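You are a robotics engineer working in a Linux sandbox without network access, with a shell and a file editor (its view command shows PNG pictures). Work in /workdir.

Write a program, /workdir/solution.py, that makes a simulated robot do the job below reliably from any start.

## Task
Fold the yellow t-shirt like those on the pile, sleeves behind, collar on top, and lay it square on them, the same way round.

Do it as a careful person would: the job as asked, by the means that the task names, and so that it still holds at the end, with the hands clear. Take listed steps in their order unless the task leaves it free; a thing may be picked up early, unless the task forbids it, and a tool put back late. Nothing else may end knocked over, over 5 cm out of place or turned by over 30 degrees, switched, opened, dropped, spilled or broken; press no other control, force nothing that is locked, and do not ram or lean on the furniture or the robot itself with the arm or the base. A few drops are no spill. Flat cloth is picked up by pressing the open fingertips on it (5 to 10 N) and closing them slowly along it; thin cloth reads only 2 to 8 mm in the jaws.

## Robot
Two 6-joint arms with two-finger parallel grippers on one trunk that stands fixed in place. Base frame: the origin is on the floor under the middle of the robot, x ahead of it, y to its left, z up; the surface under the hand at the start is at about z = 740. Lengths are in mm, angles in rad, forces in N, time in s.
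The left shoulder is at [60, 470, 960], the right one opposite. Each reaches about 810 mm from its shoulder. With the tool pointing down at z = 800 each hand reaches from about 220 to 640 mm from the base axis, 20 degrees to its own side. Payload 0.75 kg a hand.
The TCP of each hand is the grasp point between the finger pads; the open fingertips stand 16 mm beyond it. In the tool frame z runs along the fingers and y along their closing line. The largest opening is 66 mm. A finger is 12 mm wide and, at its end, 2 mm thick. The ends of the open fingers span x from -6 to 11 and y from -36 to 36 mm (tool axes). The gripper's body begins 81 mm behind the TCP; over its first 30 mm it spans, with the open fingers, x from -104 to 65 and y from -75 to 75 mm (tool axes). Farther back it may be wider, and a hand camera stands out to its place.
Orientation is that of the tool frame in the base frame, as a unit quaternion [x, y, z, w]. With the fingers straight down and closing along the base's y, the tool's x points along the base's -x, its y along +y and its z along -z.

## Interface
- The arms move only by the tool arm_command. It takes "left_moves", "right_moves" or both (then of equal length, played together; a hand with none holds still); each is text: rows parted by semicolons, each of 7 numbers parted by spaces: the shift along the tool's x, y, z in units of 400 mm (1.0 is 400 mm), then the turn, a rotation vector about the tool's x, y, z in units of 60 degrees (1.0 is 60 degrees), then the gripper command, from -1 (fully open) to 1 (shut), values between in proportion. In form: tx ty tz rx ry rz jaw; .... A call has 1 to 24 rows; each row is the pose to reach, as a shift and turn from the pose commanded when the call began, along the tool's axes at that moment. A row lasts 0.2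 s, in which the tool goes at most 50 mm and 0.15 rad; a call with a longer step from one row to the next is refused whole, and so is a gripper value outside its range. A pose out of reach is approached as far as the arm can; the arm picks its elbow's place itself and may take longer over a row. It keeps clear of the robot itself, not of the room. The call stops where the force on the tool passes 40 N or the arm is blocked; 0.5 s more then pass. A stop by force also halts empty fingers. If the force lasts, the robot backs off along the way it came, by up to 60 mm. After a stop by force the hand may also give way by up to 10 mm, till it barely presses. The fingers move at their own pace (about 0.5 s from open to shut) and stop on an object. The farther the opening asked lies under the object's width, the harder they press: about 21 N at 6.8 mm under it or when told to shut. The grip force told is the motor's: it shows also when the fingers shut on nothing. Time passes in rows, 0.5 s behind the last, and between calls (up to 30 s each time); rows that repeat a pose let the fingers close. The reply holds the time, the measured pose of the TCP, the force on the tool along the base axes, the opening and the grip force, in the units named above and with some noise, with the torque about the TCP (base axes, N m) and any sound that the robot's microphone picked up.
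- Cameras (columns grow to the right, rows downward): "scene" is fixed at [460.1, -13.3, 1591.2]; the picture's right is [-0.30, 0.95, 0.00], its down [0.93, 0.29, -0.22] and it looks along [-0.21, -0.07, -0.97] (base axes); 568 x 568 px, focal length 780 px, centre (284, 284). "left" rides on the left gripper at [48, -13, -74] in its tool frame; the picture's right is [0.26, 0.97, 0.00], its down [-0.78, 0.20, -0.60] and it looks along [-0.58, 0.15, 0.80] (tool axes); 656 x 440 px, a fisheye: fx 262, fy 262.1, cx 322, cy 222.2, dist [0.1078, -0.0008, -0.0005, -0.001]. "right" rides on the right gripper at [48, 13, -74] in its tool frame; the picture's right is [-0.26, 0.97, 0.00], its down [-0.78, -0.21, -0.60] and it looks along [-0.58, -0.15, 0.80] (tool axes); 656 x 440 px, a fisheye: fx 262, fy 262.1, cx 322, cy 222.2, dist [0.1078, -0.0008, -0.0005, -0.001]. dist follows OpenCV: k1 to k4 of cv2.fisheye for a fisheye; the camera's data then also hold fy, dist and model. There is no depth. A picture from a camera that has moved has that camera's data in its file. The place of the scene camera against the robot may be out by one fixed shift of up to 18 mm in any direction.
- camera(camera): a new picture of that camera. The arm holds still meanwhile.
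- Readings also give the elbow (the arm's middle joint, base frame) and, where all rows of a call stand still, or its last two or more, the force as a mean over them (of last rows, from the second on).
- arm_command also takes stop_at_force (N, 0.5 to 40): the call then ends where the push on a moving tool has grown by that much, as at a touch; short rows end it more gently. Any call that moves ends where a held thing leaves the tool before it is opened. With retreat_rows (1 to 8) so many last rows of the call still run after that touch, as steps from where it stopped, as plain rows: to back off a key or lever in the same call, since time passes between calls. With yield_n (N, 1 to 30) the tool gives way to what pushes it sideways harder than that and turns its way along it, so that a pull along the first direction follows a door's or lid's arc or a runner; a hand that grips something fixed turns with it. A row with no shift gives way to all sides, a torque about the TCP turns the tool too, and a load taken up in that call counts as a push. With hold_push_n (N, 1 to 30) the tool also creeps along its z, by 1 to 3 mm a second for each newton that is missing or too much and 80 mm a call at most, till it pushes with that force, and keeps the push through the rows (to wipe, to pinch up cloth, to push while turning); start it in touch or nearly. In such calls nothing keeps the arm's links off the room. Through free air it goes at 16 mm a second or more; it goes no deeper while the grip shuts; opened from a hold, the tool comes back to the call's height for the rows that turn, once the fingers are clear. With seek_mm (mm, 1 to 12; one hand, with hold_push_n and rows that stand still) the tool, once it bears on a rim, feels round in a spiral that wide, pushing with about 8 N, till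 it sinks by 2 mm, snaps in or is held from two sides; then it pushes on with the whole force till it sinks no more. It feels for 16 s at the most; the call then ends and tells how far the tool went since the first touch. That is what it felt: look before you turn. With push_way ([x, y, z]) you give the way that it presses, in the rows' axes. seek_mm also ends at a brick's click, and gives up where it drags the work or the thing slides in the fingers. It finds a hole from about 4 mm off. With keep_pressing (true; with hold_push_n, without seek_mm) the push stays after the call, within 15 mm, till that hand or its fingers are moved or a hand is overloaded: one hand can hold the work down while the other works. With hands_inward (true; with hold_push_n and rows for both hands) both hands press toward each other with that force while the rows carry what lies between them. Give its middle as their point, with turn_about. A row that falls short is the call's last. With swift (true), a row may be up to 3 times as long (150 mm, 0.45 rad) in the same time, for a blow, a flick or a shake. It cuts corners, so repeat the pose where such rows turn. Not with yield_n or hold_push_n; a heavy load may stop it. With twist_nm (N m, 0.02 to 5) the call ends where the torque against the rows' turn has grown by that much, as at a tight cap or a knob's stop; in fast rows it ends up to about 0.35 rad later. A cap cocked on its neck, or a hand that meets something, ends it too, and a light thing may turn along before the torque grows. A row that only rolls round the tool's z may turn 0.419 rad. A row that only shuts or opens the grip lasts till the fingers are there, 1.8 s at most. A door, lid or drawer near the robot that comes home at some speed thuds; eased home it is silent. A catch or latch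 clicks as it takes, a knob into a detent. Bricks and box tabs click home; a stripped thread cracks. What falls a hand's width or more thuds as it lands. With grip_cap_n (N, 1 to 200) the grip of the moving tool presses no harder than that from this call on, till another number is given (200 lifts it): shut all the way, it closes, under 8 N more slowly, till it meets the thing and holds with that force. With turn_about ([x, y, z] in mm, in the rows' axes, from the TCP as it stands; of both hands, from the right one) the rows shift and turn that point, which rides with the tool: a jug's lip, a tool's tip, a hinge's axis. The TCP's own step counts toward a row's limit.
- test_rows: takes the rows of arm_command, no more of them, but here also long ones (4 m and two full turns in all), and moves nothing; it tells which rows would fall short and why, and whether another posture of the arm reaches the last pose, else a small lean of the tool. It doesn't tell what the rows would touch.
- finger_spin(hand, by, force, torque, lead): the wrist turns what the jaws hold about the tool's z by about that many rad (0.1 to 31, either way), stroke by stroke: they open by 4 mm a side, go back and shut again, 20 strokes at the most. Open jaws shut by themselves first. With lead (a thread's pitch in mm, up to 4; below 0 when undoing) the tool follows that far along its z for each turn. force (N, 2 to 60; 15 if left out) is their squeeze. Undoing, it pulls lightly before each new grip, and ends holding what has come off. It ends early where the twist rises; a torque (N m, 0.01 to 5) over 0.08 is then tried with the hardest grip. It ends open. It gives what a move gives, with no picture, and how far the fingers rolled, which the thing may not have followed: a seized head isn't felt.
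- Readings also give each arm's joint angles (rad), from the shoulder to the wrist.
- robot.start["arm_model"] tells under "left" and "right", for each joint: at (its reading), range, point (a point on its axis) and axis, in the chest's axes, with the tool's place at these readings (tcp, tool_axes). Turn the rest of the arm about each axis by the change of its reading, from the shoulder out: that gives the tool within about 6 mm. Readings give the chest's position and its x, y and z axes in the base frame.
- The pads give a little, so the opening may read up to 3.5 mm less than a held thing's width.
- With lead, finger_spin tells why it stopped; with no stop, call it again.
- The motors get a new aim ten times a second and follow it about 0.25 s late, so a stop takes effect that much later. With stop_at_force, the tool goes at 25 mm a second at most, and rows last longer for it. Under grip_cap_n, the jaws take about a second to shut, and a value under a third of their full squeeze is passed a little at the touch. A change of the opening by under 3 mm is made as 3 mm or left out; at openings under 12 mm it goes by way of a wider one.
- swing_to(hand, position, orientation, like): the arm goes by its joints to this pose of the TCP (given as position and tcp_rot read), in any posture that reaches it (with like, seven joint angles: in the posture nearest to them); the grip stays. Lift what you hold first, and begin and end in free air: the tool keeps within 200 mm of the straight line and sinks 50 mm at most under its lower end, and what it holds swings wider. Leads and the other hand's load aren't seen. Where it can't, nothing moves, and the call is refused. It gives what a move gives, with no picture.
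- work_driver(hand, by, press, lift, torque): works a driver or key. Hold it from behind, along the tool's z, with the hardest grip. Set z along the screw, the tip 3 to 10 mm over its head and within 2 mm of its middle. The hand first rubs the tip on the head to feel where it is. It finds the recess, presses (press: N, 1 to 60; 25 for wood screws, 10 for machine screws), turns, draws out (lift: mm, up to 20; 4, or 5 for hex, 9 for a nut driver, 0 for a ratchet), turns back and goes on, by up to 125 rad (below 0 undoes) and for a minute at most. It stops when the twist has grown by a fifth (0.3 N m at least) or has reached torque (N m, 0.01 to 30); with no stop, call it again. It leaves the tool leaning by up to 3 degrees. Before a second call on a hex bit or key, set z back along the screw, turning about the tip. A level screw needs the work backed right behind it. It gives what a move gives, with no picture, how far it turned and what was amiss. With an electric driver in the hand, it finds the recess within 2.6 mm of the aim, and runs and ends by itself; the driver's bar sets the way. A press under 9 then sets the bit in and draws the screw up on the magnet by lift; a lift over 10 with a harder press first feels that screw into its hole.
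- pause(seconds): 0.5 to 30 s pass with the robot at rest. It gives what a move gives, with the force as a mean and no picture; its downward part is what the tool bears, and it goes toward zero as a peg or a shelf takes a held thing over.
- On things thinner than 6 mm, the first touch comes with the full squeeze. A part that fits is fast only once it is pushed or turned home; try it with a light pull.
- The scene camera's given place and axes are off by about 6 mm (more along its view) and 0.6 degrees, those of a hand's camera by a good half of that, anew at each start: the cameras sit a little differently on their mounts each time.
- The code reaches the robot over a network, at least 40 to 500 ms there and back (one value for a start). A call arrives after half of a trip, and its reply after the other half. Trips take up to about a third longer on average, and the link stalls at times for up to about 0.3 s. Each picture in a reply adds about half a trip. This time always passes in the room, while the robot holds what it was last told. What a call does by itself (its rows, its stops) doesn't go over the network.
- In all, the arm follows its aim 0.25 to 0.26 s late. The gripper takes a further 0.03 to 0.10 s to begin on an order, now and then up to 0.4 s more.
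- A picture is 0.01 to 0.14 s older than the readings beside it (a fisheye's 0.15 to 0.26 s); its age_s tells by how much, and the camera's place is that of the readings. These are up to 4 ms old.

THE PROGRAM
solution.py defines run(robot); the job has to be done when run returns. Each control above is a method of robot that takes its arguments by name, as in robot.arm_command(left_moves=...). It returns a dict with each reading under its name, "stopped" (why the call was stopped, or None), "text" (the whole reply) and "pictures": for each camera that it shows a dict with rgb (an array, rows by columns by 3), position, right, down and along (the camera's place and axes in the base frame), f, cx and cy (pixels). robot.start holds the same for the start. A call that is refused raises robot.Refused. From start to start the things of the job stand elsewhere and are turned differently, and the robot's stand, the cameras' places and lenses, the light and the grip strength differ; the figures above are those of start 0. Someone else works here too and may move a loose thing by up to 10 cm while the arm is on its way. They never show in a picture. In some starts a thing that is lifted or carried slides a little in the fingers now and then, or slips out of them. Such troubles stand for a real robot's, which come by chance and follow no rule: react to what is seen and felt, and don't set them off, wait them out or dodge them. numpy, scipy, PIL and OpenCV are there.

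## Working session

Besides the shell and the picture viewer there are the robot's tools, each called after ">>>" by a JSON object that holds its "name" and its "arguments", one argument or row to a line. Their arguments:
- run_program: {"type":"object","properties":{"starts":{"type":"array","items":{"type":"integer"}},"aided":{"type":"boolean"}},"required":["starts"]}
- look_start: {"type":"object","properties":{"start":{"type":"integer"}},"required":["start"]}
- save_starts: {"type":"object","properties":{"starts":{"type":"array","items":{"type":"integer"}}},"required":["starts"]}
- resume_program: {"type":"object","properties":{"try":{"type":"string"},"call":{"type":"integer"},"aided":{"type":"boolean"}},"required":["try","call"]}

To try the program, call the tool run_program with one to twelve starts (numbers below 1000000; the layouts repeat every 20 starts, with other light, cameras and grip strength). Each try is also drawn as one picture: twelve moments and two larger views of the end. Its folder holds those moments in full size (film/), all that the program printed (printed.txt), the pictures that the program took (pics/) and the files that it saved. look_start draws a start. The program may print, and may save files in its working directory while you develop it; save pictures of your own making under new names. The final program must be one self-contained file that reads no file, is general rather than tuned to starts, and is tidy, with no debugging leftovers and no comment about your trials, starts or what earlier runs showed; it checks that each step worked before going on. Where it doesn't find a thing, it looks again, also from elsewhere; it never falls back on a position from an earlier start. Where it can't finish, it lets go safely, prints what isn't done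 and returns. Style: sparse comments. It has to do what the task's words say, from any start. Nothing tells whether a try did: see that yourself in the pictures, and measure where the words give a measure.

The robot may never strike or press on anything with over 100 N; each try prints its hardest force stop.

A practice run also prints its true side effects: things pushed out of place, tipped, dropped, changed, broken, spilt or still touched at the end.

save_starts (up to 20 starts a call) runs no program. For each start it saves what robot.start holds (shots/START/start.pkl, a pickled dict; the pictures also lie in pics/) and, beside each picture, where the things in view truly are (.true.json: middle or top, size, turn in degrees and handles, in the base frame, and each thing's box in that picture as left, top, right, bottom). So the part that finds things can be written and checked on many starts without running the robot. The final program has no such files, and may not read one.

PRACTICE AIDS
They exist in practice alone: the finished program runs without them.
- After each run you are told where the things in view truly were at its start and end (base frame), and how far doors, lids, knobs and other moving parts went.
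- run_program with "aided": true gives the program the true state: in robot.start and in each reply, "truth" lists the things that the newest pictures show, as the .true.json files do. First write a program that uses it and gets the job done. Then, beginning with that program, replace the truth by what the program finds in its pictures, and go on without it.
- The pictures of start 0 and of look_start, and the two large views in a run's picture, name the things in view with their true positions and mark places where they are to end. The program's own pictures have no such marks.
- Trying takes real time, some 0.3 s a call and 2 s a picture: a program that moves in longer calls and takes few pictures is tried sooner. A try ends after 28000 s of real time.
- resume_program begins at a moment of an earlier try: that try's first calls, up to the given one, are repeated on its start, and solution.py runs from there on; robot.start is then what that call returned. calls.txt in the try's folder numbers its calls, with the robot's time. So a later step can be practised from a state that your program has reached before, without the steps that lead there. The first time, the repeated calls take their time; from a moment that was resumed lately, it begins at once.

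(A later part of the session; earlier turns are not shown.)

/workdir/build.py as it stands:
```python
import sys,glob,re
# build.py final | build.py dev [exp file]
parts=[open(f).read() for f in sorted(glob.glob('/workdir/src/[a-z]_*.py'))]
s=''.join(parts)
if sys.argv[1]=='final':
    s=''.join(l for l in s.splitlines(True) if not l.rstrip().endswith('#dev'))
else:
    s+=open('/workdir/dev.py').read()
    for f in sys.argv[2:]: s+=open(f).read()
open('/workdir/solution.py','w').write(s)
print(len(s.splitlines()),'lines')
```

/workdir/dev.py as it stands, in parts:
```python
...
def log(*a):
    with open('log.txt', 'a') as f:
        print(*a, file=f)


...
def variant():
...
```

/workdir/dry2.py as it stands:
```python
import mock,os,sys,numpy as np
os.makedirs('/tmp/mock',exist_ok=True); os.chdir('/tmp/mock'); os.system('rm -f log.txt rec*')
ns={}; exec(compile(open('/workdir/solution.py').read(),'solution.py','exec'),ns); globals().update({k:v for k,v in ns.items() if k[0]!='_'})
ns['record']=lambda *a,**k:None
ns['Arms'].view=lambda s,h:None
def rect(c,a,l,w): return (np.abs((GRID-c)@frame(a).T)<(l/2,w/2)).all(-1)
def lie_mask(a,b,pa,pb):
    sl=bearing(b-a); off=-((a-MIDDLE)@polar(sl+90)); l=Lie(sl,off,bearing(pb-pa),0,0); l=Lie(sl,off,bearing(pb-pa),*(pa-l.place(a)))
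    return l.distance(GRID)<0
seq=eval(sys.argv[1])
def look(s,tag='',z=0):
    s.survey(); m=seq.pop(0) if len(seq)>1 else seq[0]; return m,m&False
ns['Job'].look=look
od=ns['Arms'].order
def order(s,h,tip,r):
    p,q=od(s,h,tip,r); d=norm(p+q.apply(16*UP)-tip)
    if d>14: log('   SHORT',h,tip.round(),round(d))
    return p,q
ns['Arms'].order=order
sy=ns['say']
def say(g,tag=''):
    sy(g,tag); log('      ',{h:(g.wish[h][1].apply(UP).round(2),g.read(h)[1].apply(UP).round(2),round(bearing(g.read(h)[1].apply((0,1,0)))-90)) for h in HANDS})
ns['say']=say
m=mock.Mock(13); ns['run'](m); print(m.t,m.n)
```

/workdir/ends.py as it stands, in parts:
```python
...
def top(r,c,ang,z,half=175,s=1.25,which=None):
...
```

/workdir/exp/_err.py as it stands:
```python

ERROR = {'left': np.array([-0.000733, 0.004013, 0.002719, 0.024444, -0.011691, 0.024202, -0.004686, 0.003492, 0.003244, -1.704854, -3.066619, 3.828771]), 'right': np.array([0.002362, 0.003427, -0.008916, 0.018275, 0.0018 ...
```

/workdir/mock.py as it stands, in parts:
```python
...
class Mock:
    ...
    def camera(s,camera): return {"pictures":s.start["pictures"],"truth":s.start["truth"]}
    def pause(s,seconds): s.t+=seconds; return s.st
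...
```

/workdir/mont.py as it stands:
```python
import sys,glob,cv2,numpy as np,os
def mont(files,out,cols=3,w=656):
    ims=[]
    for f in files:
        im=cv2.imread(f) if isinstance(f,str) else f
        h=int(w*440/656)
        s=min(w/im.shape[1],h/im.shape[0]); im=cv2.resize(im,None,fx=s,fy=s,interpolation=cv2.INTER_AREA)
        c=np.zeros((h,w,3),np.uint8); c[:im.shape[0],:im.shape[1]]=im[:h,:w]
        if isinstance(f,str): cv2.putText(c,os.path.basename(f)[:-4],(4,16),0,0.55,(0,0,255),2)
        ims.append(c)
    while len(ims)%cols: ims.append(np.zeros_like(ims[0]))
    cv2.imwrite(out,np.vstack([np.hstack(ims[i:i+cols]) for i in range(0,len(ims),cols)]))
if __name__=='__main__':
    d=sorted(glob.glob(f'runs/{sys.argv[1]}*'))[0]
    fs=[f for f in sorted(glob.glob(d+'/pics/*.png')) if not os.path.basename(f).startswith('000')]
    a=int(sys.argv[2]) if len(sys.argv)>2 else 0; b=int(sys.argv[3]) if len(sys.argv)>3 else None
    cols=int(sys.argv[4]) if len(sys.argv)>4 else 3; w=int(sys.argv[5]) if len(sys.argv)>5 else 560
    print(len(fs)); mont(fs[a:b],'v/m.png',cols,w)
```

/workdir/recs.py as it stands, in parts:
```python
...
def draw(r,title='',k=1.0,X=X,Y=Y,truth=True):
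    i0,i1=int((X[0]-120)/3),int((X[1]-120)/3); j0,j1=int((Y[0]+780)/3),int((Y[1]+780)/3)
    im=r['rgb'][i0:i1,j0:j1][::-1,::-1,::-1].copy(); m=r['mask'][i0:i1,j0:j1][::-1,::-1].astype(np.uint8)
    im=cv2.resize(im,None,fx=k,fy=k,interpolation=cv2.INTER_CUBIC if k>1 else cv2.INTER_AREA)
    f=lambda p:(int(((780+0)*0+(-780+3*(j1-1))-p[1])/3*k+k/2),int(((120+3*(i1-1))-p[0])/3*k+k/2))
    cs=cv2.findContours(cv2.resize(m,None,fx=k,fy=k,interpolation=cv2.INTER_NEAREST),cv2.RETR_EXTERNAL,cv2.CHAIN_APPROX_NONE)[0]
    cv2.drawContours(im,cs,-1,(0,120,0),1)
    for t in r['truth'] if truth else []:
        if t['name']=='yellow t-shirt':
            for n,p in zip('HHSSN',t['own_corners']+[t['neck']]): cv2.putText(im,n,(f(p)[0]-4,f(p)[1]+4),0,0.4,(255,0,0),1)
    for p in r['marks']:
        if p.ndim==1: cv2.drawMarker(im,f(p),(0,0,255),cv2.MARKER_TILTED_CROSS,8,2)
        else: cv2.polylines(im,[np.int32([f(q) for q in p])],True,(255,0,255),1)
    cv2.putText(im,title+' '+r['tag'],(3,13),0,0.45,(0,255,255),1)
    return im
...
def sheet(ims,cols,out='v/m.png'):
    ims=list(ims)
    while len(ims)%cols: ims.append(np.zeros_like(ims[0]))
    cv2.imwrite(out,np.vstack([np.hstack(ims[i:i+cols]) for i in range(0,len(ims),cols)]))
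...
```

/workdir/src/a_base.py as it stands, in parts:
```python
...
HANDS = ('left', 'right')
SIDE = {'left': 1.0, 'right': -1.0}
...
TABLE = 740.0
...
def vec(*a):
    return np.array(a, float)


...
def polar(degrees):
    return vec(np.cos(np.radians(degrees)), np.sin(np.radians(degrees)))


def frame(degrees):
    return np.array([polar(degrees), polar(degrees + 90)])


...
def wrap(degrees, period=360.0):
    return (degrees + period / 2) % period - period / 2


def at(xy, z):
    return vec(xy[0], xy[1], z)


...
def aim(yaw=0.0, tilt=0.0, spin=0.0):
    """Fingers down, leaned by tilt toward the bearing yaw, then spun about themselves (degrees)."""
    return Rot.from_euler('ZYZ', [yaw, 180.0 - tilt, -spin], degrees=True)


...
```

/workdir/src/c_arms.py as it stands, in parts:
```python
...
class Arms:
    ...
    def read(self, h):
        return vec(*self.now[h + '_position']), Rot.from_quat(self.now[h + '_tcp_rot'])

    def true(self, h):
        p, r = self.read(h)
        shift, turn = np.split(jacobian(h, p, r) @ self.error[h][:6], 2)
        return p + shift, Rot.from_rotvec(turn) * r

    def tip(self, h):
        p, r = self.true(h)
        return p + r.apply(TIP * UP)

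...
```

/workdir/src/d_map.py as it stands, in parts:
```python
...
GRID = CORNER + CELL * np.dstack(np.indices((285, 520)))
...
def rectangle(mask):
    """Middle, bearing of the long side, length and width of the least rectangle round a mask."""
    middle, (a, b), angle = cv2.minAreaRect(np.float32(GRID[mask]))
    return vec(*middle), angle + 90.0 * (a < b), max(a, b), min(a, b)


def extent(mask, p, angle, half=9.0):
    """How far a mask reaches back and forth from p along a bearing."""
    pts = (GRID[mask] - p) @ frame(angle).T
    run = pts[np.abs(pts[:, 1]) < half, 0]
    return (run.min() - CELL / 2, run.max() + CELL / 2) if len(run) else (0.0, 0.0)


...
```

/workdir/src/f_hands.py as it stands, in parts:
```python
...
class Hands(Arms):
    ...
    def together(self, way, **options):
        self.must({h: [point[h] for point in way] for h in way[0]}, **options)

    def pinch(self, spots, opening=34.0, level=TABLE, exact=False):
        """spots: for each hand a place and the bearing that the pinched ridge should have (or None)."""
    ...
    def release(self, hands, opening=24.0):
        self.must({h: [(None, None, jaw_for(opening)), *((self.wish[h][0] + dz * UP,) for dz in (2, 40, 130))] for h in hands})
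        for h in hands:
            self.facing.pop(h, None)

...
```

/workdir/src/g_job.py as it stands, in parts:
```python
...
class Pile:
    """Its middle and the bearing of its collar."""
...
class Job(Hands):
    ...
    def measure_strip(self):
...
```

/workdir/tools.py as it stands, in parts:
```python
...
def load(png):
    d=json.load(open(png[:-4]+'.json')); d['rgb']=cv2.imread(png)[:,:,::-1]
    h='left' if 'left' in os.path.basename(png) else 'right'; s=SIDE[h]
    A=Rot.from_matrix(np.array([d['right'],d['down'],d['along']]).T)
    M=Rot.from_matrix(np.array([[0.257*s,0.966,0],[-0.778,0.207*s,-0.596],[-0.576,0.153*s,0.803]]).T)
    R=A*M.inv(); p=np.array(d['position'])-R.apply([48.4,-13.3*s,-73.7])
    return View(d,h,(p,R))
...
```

View /workdir/v/m.png

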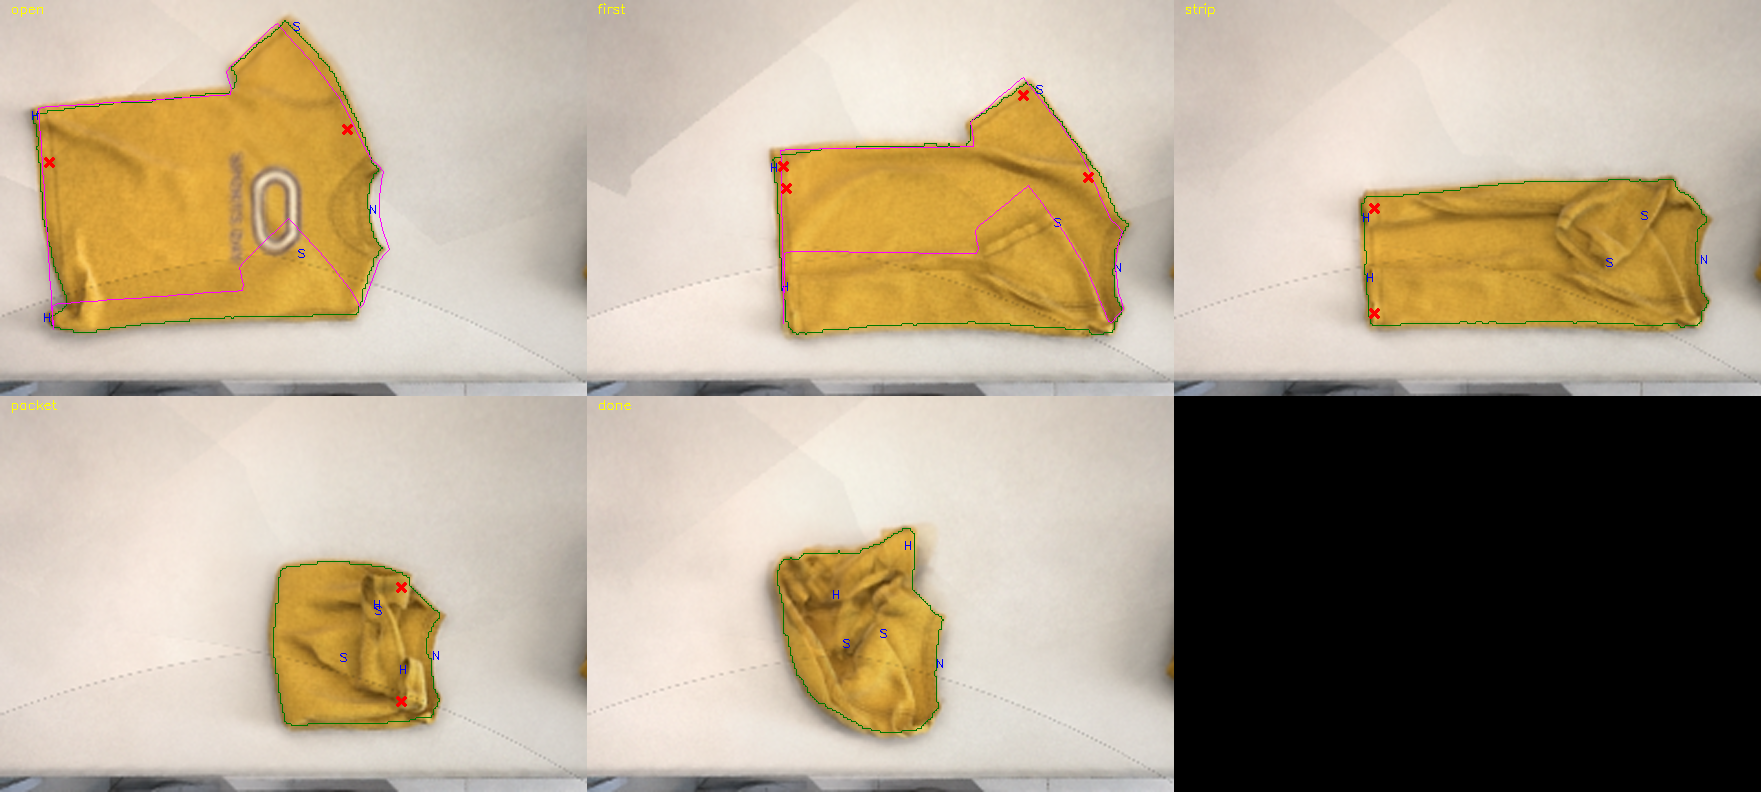

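```bash
cd /workdir
cat > exp/c6.py <<'E'


def setup(robot, pile=(394, -517, -19), edges=(209, 897, 412, -722)):
    g = Job(robot)
    g.error, g.edges = ERROR, vec(*edges)
    g.pile = g.home = Pile(vec(*pile[:2]), pile[2])
    g.wish = {h: (g.tip(h), g.true(h)[1]) for h in HANDS}
    return g


def measure(g, tag, collar, z):
    mask, printed = g.look(tag, TABLE + z)
    middle, angle, _, _ = rectangle(mask)
    collar = collar + wrap(angle - collar, 90.0)
    back, front = extent(mask, middle, collar, 70.0)
    start = middle + back * polar(collar)
    log('   ', tag, middle.round(), round(collar), 'length', round(front - back), [np.round(extent(mask, start + s * polar(collar), collar + 90)).astype(int).tolist() for s in np.linspace(25, front - back - 55, 6)])
    return mask, start, collar, front - back


CHORD = [(-77, 40), (-102, 20)]
ARC = [(115, 222), (60, 205), (0, 172), (-50, 120), (-85, 58), (-102, 20)]


def h2(g, mask, collar, centre=vec(400, -13), angle=0, level=TABLE, back=236, inset=36, opening=54.0, spread=8, leans=(35, -20), path=CHORD, pics=0, rest=2, top=(125, 260)):
    middle, across = rectangle(mask)[0], collar + 90
    fold = middle + (extent(mask, middle, collar, 25.0)[1] - back) * polar(collar)
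    near, far = extent(mask, fold, across)
    g.pinch({'right': (fold + (near + inset) * polar(across), across), 'left': (fold + (far - inset) * polar(across), across)}, opening)
    offset = {h: (g.tip(h)[:2] - fold) @ polar(across) - (near + far) / 2 + spread * SIDE[h] for h in HANDS}
    turn = wrap(angle - collar)
    r = {'right': aim(g.facing['right'] + turn, leans[0]), 'left': aim(g.facing['left'] + turn, leans[1])}
    log('   facing', g.facing, 'offset', offset)

    def over(ahead, up):
        return {h: (at(centre + vec(ahead, offset[h]) @ frame(angle), level + up), r[h]) for h in HANDS}

    g.together([{h: (at(g.wish[h][0], TABLE + 291),) for h in HANDS}, over(*top)], rest=rest)
    say(g, 'hang')
    if pics:
        g.robot.camera(camera='scene')
        g.together([over(-110, 330)], rest=2)
        for _ in range(pics):
            for c in ('scene', 'left', 'right'):
                g.robot.camera(camera=c)
            g.now = g.robot.pause(seconds=1.0)
            say(g, 'hang')
        g.together([over(*top)], rest=2)
    g.together([over(*p) for p in path], step=35, rest=1)
    say(g, 'draped')
    g.release(HANDS)
    measure(g, 'done', angle, 14)
    g.robot.camera(camera='scene')
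E
cat > exp/r.py <<'E'


def run(robot):
    g = setup(robot)
    h2(g, *g.measure_strip(), pics=2)
E
python build.py dev exp/_err.py exp/c6.py exp/r.py; python dry2.py "[rect(vec(420,151),101,472,208),rect(vec(410,40),0,238,208)]"
```

```text
1150 lines
30.800000000000004 11
```

>>> {"name": "resume_program", "arguments": {
  "try": "026_start17",
  "call": 127,
  "aided": true
}}

```text
start 17: the program ran to its end; ended at 284 s after 29 calls; force stops 0; side effects: none; picture: runs/029_start17/film.png
truly, at the start (base frame, mm): yellow t-shirt middle [498.0, -98.0, 775.0], its own corners (two of the hem, then the upper outer ends) [[424.0, -66.0, 742.0], [502.0, -76.0, 741.0], [479.0, -197.0, 741.0], [467.0, -9.0, 743.0]], the middle of its top edge [566.0, -180.0, 742.0], 17% lying open; folded yellow t-shirt middle [395.0, -525.0, 771.0], turned -110.0 degrees; folded yellow t-shirt middle [405.0, -523.0, 750.0], turned -112.0 degrees
truly, at the end (base frame, mm): yellow t-shirt middle [389.0, -18.0, 755.0], its own corners (two of the hem, then the upper outer ends) [[485.0, 61.0, 743.0], [481.0, -113.0, 748.0], [441.0, -42.0, 749.0], [436.0, 19.0, 746.0]], the middle of its top edge [515.0, -31.0, 742.0], 31% lying open
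```

```bash
cd /workdir; cut -c1-220 runs/029_start17/log.txt; ls runs/029_start17/pics | tail -n 30 | tr '\n' ' '; python - <<'E'
import cv2,glob,numpy as np
fs=sorted(glob.glob('runs/029_start17/pics/*.png'))
sc=[f for f in fs if 'scene' in f][-4:]
i=fs.index(sc[1]); hand=fs[i+1:i+3]
a=np.hstack([cv2.resize(cv2.imread(f),(440,440)) for f in sc])
b=np.hstack([cv2.resize(cv2.imread(f),(880,590)) for f in hand])
cv2.imwrite('v/m.png',np.vstack([a,b]))
E
```

```text
[247.1 20s] look 0 strip area 96 | l [ 268  296 1240] d[-2 -3  5] F[ 5 -5 10] w0.0 | r [ 265 -132 1245] d[-6 -2 10] F[3 4 2] w0.0
     own [[441, 389, 742], [301, 372, 742], [463, 20, 745], [410, 24, 746]] neck [448, -80, 742] open 0.57 top 766.0
   strip [414. 147.] -81 473 [226. 217. 205. 203. 202.]
[252.2 25s] down | l [483 168 743] d[ 7 -5 16] F[ 3 -1  4] w54.2 | r [351 145 748] d[ 5  6 28] F[ -4 -14   6] w54.2
     own [[441, 389, 742], [301, 372, 742], [463, 20, 745], [410, 24, 746]] neck [448, -80, 742] open 0.57 top 766.0
[254.4 38s] pinched | l [487 166 741] d[11 -6 24] F[-3  3 12] w5.5 | r [355 152 747] d[ 8 13 36] F[2 9 8] w7.4
     own [[464, 368, 742], [308, 361, 742], [456, 41, 745], [403, 48, 746]] neck [437, -59, 742] open 0.52 top 768.0
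   facing {'right': 31.618074350223935, 'left': 9.462322235107422} offset {'left': 80.18359161963681, 'right': -69.05131166359192}
[259.8 71s] hang | l [ 525   64 1013] d[ 0 -3 13] F[ 0 -2  2] w5.1 | r [ 520  -78 1025] d[-5  4 25] F[-2  1  1] w6.6
     own [[527, 42, 798], [507, -94, 790], [518, -39, 860], [501, 6, 872]] neck [531, -37, 803] open 0.1 top 1040.0
[265.6 100s] hang | l [ 294   61 1067] d[ 3 -7 -3] F[  7 -10   4] w5.1 | r [ 290  -80 1078] d[0 2 7] F[7 8 2] w6.6
     own [[293, 53, 849], [280, -106, 845], [293, -42, 913], [274, 9, 920]] neck [307, -39, 855] open 0.11 top 1093.0
[268.4 116s] hang | l [ 293   61 1067] d[ 3 -6 -3] F[  6 -10   3] w5.1 | r [ 290  -80 1078] d[0 2 8] F[6 7 2] w6.6
     own [[291, 53, 849], [278, -106, 845], [292, -42, 913], [272, 9, 920]] neck [305, -39, 855] open 0.11 top 1093.0
[273.7 142s] draped | l [307  64 770] d[ 9 -3 10] F[ 4 -3  2] w5.1 | r [304 -73 782] d[ 6  9 22] F[3 1 3] w6.6
     own [[484, 61, 744], [481, -113, 749], [440, -42, 749], [435, 19, 746]] neck [515, -30, 742] open 0.3 top 798.0
[282.7 161s] look 1 done area 51 | l [ 268  296 1240] d[-2 -4  5] F[ 4 -5  9] w0.0 | r [ 265 -130 1241] d[-5  0  6] F[ 0 -1 -6] w0.0
     own [[485, 61, 743], [481, -113, 748], [441, -42, 749], [436, 19, 746]] neck [515, -31, 742] open 0.31 top 792.0
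    done [399. -26.] -2 length 245 [[-92, 124], [-95, 122], [-103, 126], [-111, 126], [-119, 127], [-127, 116]]
162_right.json 162_right.png 164_left.json 164_left.png 165_right.json 165_right.png 170_scene.json 170_scene.png 172_scene.json 172_scene.png 173_left.json 173_left.png 174_right.json 174_right.png 176_scene.json 176_scene.png 177_left.json 177_left.png 178_right.json 178_right.png 185_left.json 185_left.png 186_right.json 186_right.png 188_left.json 188_left.png 189_right.json 189_right.png 190_scene.json 190_scene.png 
```

View /workdir/v/m.png

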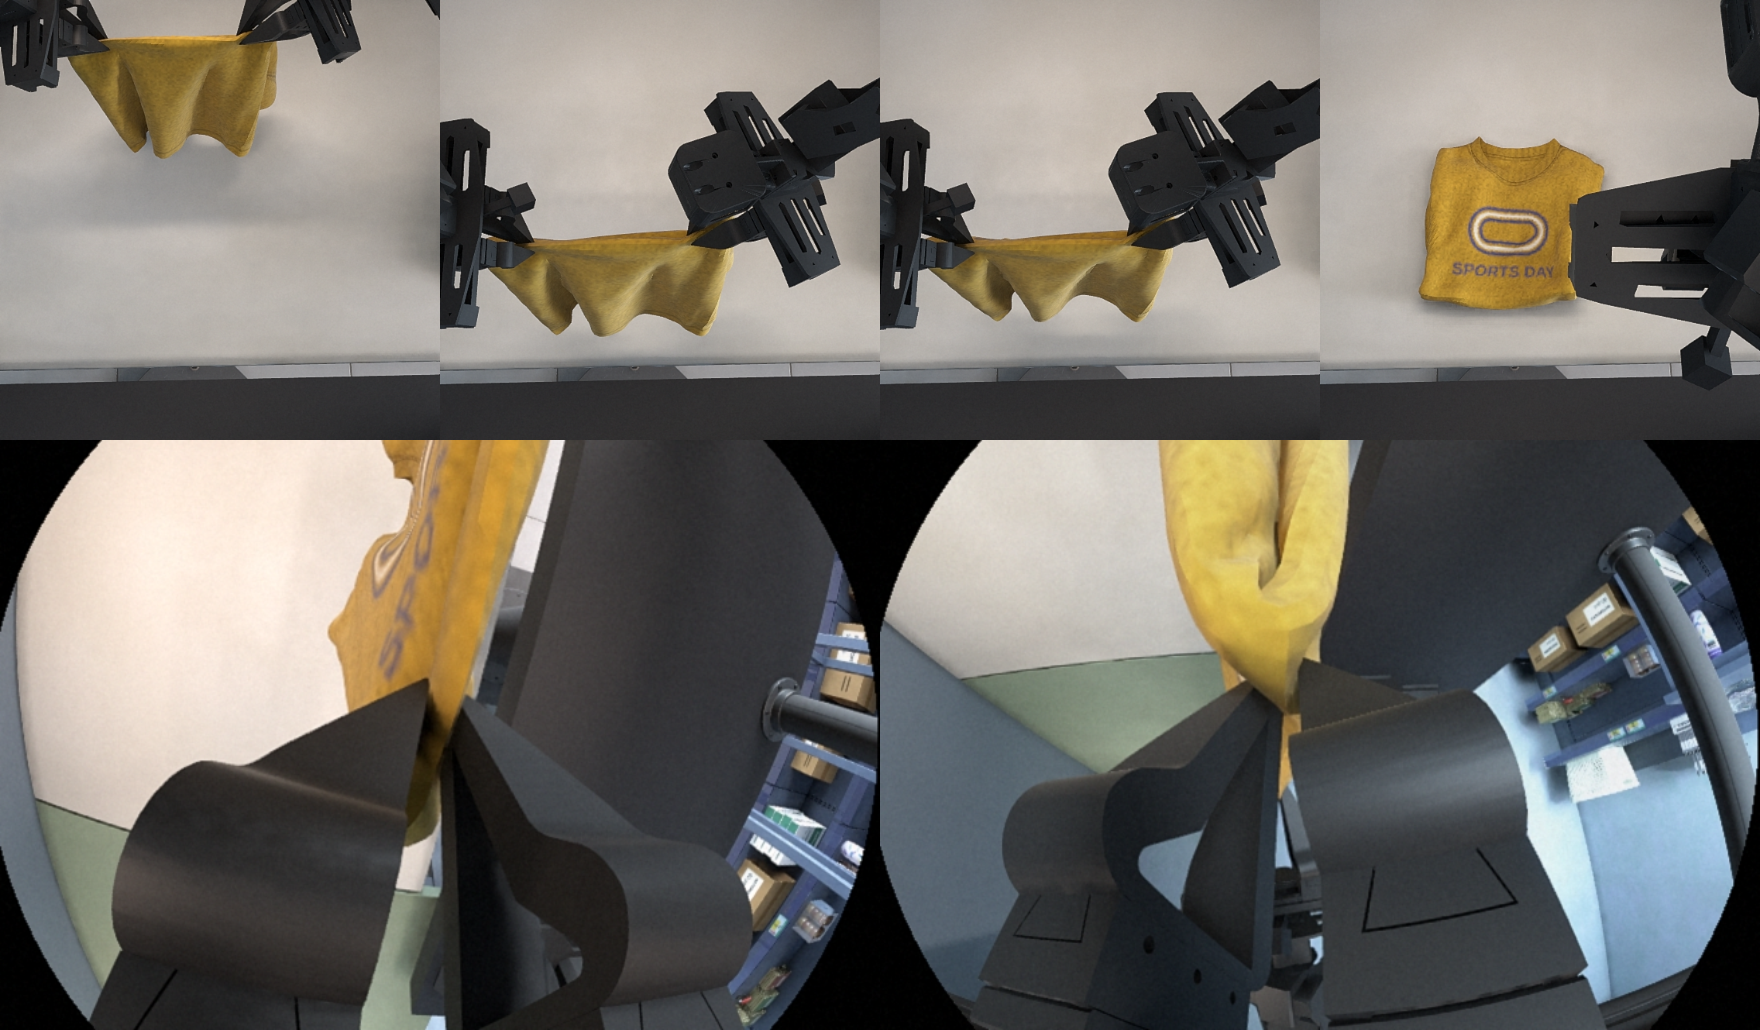

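```bash
cd /workdir && cat > exp/r.py <<'E'


VARIANTS = [dict(leans=(35, 0)), dict(leans=(35, 0), path=ARC), dict(leans=(35, 0), path=ARC, inset=28), dict(leans=(35, 0), path=ARC, inset=44),
            dict(leans=(35, -5), inset=44), dict(leans=(35, 0), path=ARC, opening=36.0)]


def run(robot):
    g = setup(robot)
    v = VARIANTS[variant()]
    log('VARIANT', {k: ('ARC' if x is ARC else x) for k, x in v.items()})
    mask = pickle.load(open('/workdir/runs/029_start17/rec000.pkl', 'rb'))['mask']
    h2(g, mask, -81, **v)
E
cat > cmp.py <<'E'
import sys
from tools import *
import recs
from ends import top
# cmp.py FIRST LAST: last record of each try, magnified, with its variant line
ims=[]
for n in range(int(sys.argv[1]),int(sys.argv[2])+1):
  for d in sorted(glob.glob(f'runs/{n:03d}_*'),key=lambda d:int(d.split('start')[-1].split('_')[0])):
    L=open(d+'/log.txt').read().splitlines(); R=recs.load(d)
    print(n,*[l.strip()[:150] for l in L if l.startswith(('VARIANT','    done','TROUBLE','   ODD'))],sep='\n    ')
    print('   ',[l for l in L if 'own' in l][-1].strip())
    if not R: continue
    r=R[-1]; c=GRID[r['mask']].mean(0); im=top(r,c,0,765,half=165,s=1.0)
    cv2.rectangle(im,(165-107,165-122),(165+107,165+122),(255,0,0),1)
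    for t in r['truth']:
        if t['name']=='yellow t-shirt':
            for k,p in zip('HHSSN',t['own_corners']+[t['neck']]): cv2.putText(im,k,(int(165-(p[1]-c[1]))-4,int(165-(p[0]-c[0]))+4),0,0.4,(255,0,0),1)
    cv2.putText(im,d[5:],(3,15),0,0.5,(0,0,0),1); ims.append(im)
recs.sheet(ims,min(len(ims),4 if len(ims)>6 else 3))
E
rm -rf v/claim*; python build.py dev exp/_err.py exp/c6.py exp/r.py
```

```text
1157 lines
```

>>> {"name": "resume_program", "arguments": {
  "try": "026_start17",
  "call": 127,
  "aided": true
}}

```text
start 17: the program ran to its end; ended at 271 s after 12 calls; force stops 0; side effects: none; picture: runs/030_start17/film.png
truly, at the start (base frame, mm): yellow t-shirt middle [498.0, -98.0, 775.0], its own corners (two of the hem, then the upper outer ends) [[424.0, -66.0, 742.0], [502.0, -76.0, 741.0], [479.0, -197.0, 741.0], [467.0, -9.0, 743.0]], the middle of its top edge [566.0, -180.0, 742.0], 17% lying open; folded yellow t-shirt middle [395.0, -525.0, 771.0], turned -110.0 degrees; folded yellow t-shirt middle [405.0, -523.0, 750.0], turned -112.0 degrees
truly, at the end (base frame, mm): yellow t-shirt middle [381.0, -17.0, 755.0], its own corners (two of the hem, then the upper outer ends) [[467.0, 89.0, 747.0], [474.0, -105.0, 750.0], [437.0, -51.0, 751.0], [415.0, 21.0, 752.0]], the middle of its top edge [511.0, -28.0, 742.0], 32% lying open
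```

>>> {"name": "resume_program", "arguments": {
  "try": "026_start17",
  "call": 127,
  "aided": true
}}

```text
start 17: the program ran to its end; ended at 269 s after 12 calls; force stops 0; side effects: none; picture: runs/031_start17/film.png
truly, at the start (base frame, mm): yellow t-shirt middle [498.0, -98.0, 775.0], its own corners (two of the hem, then the upper outer ends) [[424.0, -66.0, 742.0], [502.0, -76.0, 741.0], [479.0, -197.0, 741.0], [467.0, -9.0, 743.0]], the middle of its top edge [566.0, -180.0, 742.0], 17% lying open; folded yellow t-shirt middle [395.0, -525.0, 771.0], turned -110.0 degrees; folded yellow t-shirt middle [405.0, -523.0, 750.0], turned -112.0 degrees
truly, at the end (base frame, mm): yellow t-shirt middle [369.0, -19.0, 754.0], its own corners (two of the hem, then the upper outer ends) [[466.0, 87.0, 746.0], [472.0, -115.0, 750.0], [425.0, -52.0, 756.0], [405.0, 20.0, 747.0]], the middle of its top edge [495.0, -44.0, 742.0], 32% lying open
```

>>> {"name": "resume_program", "arguments": {
  "try": "026_start17",
  "call": 127,
  "aided": true
}}

```text
start 17: the program ran to its end; ended at 272 s after 12 calls; force stops 0; side effects: none; picture: runs/032_start17/film.png
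truly, at the start (base frame, mm): yellow t-shirt middle [498.0, -98.0, 775.0], its own corners (two of the hem, then the upper outer ends) [[424.0, -66.0, 742.0], [502.0, -76.0, 741.0], [479.0, -197.0, 741.0], [467.0, -9.0, 743.0]], the middle of its top edge [566.0, -180.0, 742.0], 17% lying open; folded yellow t-shirt middle [395.0, -525.0, 771.0], turned -110.0 degrees; folded yellow t-shirt middle [405.0, -523.0, 750.0], turned -112.0 degrees
truly, at the end (base frame, mm): yellow t-shirt middle [369.0, -20.0, 756.0], its own corners (two of the hem, then the upper outer ends) [[458.0, 90.0, 743.0], [460.0, -136.0, 757.0], [424.0, -68.0, 745.0], [397.0, 16.0, 754.0]], the middle of its top edge [503.0, -34.0, 742.0], 33% lying open
```

>>> {"name": "resume_program", "arguments": {
  "try": "026_start17",
  "call": 127,
  "aided": true
}}

```text
start 17: the program ran to its end; ended at 267 s after 12 calls; force stops 0; side effects: none; picture: runs/033_start17/film.png
truly, at the start (base frame, mm): yellow t-shirt middle [498.0, -98.0, 775.0], its own corners (two of the hem, then the upper outer ends) [[424.0, -66.0, 742.0], [502.0, -76.0, 741.0], [479.0, -197.0, 741.0], [467.0, -9.0, 743.0]], the middle of its top edge [566.0, -180.0, 742.0], 17% lying open; folded yellow t-shirt middle [395.0, -525.0, 771.0], turned -110.0 degrees; folded yellow t-shirt middle [405.0, -523.0, 750.0], turned -112.0 degrees
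truly, at the end (base frame, mm): yellow t-shirt middle [375.0, -15.0, 754.0], its own corners (two of the hem, then the upper outer ends) [[456.0, 100.0, 743.0], [488.0, -120.0, 749.0], [420.0, -38.0, 749.0], [397.0, 15.0, 750.0]], the middle of its top edge [507.0, -18.0, 742.0], 33% lying open
```

>>> {"name": "resume_program", "arguments": {
  "try": "026_start17",
  "call": 127,
  "aided": true
}}

```text
start 17: the program ran to its end; ended at 267 s after 12 calls; force stops 0; side effects: none; picture: runs/034_start17/film.png
truly, at the start (base frame, mm): yellow t-shirt middle [498.0, -98.0, 775.0], its own corners (two of the hem, then the upper outer ends) [[424.0, -66.0, 742.0], [502.0, -76.0, 741.0], [479.0, -197.0, 741.0], [467.0, -9.0, 743.0]], the middle of its top edge [566.0, -180.0, 742.0], 17% lying open; folded yellow t-shirt middle [395.0, -525.0, 771.0], turned -110.0 degrees; folded yellow t-shirt middle [405.0, -523.0, 750.0], turned -112.0 degrees
truly, at the end (base frame, mm): yellow t-shirt middle [386.0, -15.0, 756.0], its own corners (two of the hem, then the upper outer ends) [[462.0, 121.0, 750.0], [469.0, -126.0, 746.0], [438.0, -34.0, 752.0], [418.0, 22.0, 750.0]], the middle of its top edge [495.0, -18.0, 747.0], 32% lying open
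```

>>> {"name": "resume_program", "arguments": {
  "try": "026_start17",
  "call": 127,
  "aided": true
}}

```text
start 17: the program ran to its end; ended at 267 s after 12 calls; force stops 0; side effects: none; picture: runs/035_start17/film.png
truly, at the start (base frame, mm): yellow t-shirt middle [498.0, -98.0, 775.0], its own corners (two of the hem, then the upper outer ends) [[424.0, -66.0, 742.0], [502.0, -76.0, 741.0], [479.0, -197.0, 741.0], [467.0, -9.0, 743.0]], the middle of its top edge [566.0, -180.0, 742.0], 17% lying open; folded yellow t-shirt middle [395.0, -525.0, 771.0], turned -110.0 degrees; folded yellow t-shirt middle [405.0, -523.0, 750.0], turned -112.0 degrees
truly, at the end (base frame, mm): yellow t-shirt middle [407.0, -25.0, 757.0], its own corners (two of the hem, then the upper outer ends) [[478.0, 91.0, 742.0], [470.0, -69.0, 742.0], [482.0, -118.0, 741.0], [487.0, 49.0, 752.0]], the middle of its top edge [524.0, -69.0, 742.0], 36% lying open
```

```bash
cd /workdir; python cmp.py 30 35
```

```text
30
    VARIANT {'leans': (35, 0)}
    done [ 403. -530.] -19 length 245 [[-105, 109], [-108, 108], [-111, 110], [-114, 110], [-113, 112], [-113, 114]]
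    own [[467, 89, 747], [474, -105, 750], [437, -51, 751], [415, 21, 752]] neck [511, -28, 742] open 0.32 top 792.0
31
    VARIANT {'leans': (35, 0), 'path': 'ARC'}
    done [385. -25.] -2 length 244 [[-100, 125], [-108, 127], [-110, 125], [-120, 126], [-134, 133], [-136, 131]]
    own [[466, 87, 746], [472, -115, 750], [425, -52, 756], [405, 20, 747]] neck [495, -44, 742] open 0.32 top 785.0
32
    VARIANT {'leans': (35, 0), 'path': 'ARC', 'inset': 28}
    done [390. -26.] 0 length 243 [[-99, 126], [-105, 123], [-111, 120], [-126, 126], [-135, 135], [-132, 129]]
    own [[458, 90, 743], [460, -136, 757], [424, -68, 745], [397, 16, 754]] neck [503, -34, 742] open 0.33 top 797.0
33
    VARIANT {'leans': (35, 0), 'path': 'ARC', 'inset': 44}
    done [ 403. -529.] -19 length 245 [[-105, 108], [-110, 107], [-112, 109], [-113, 109], [-114, 111], [-113, 114]]
    own [[456, 100, 743], [488, -120, 749], [420, -38, 749], [397, 15, 750]] neck [507, -18, 742] open 0.33 top 797.0
34
    VARIANT {'leans': (35, -5), 'inset': 44}
    done [393.  -8.] 2 length 233 [[-110, 112], [-111, 111], [-121, 116], [-126, 127], [-136, 129], [-137, 140]]
    own [[462, 121, 750], [469, -126, 746], [438, -34, 752], [418, 22, 750]] neck [495, -18, 747] open 0.32 top 785.0
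35
    VARIANT {'leans': (35, 0), 'path': 'ARC', 'opening': 36.0}
    done [412. -26.] -2 length 245 [[-105, 123], [-122, 143], [-123, 150], [-134, 142], [-145, 137], [-150, 142]]
    own [[478, 91, 742], [470, -69, 742], [482, -118, 741], [487, 49, 752]] neck [524, -69, 742] open 0.36 top 792.0
```

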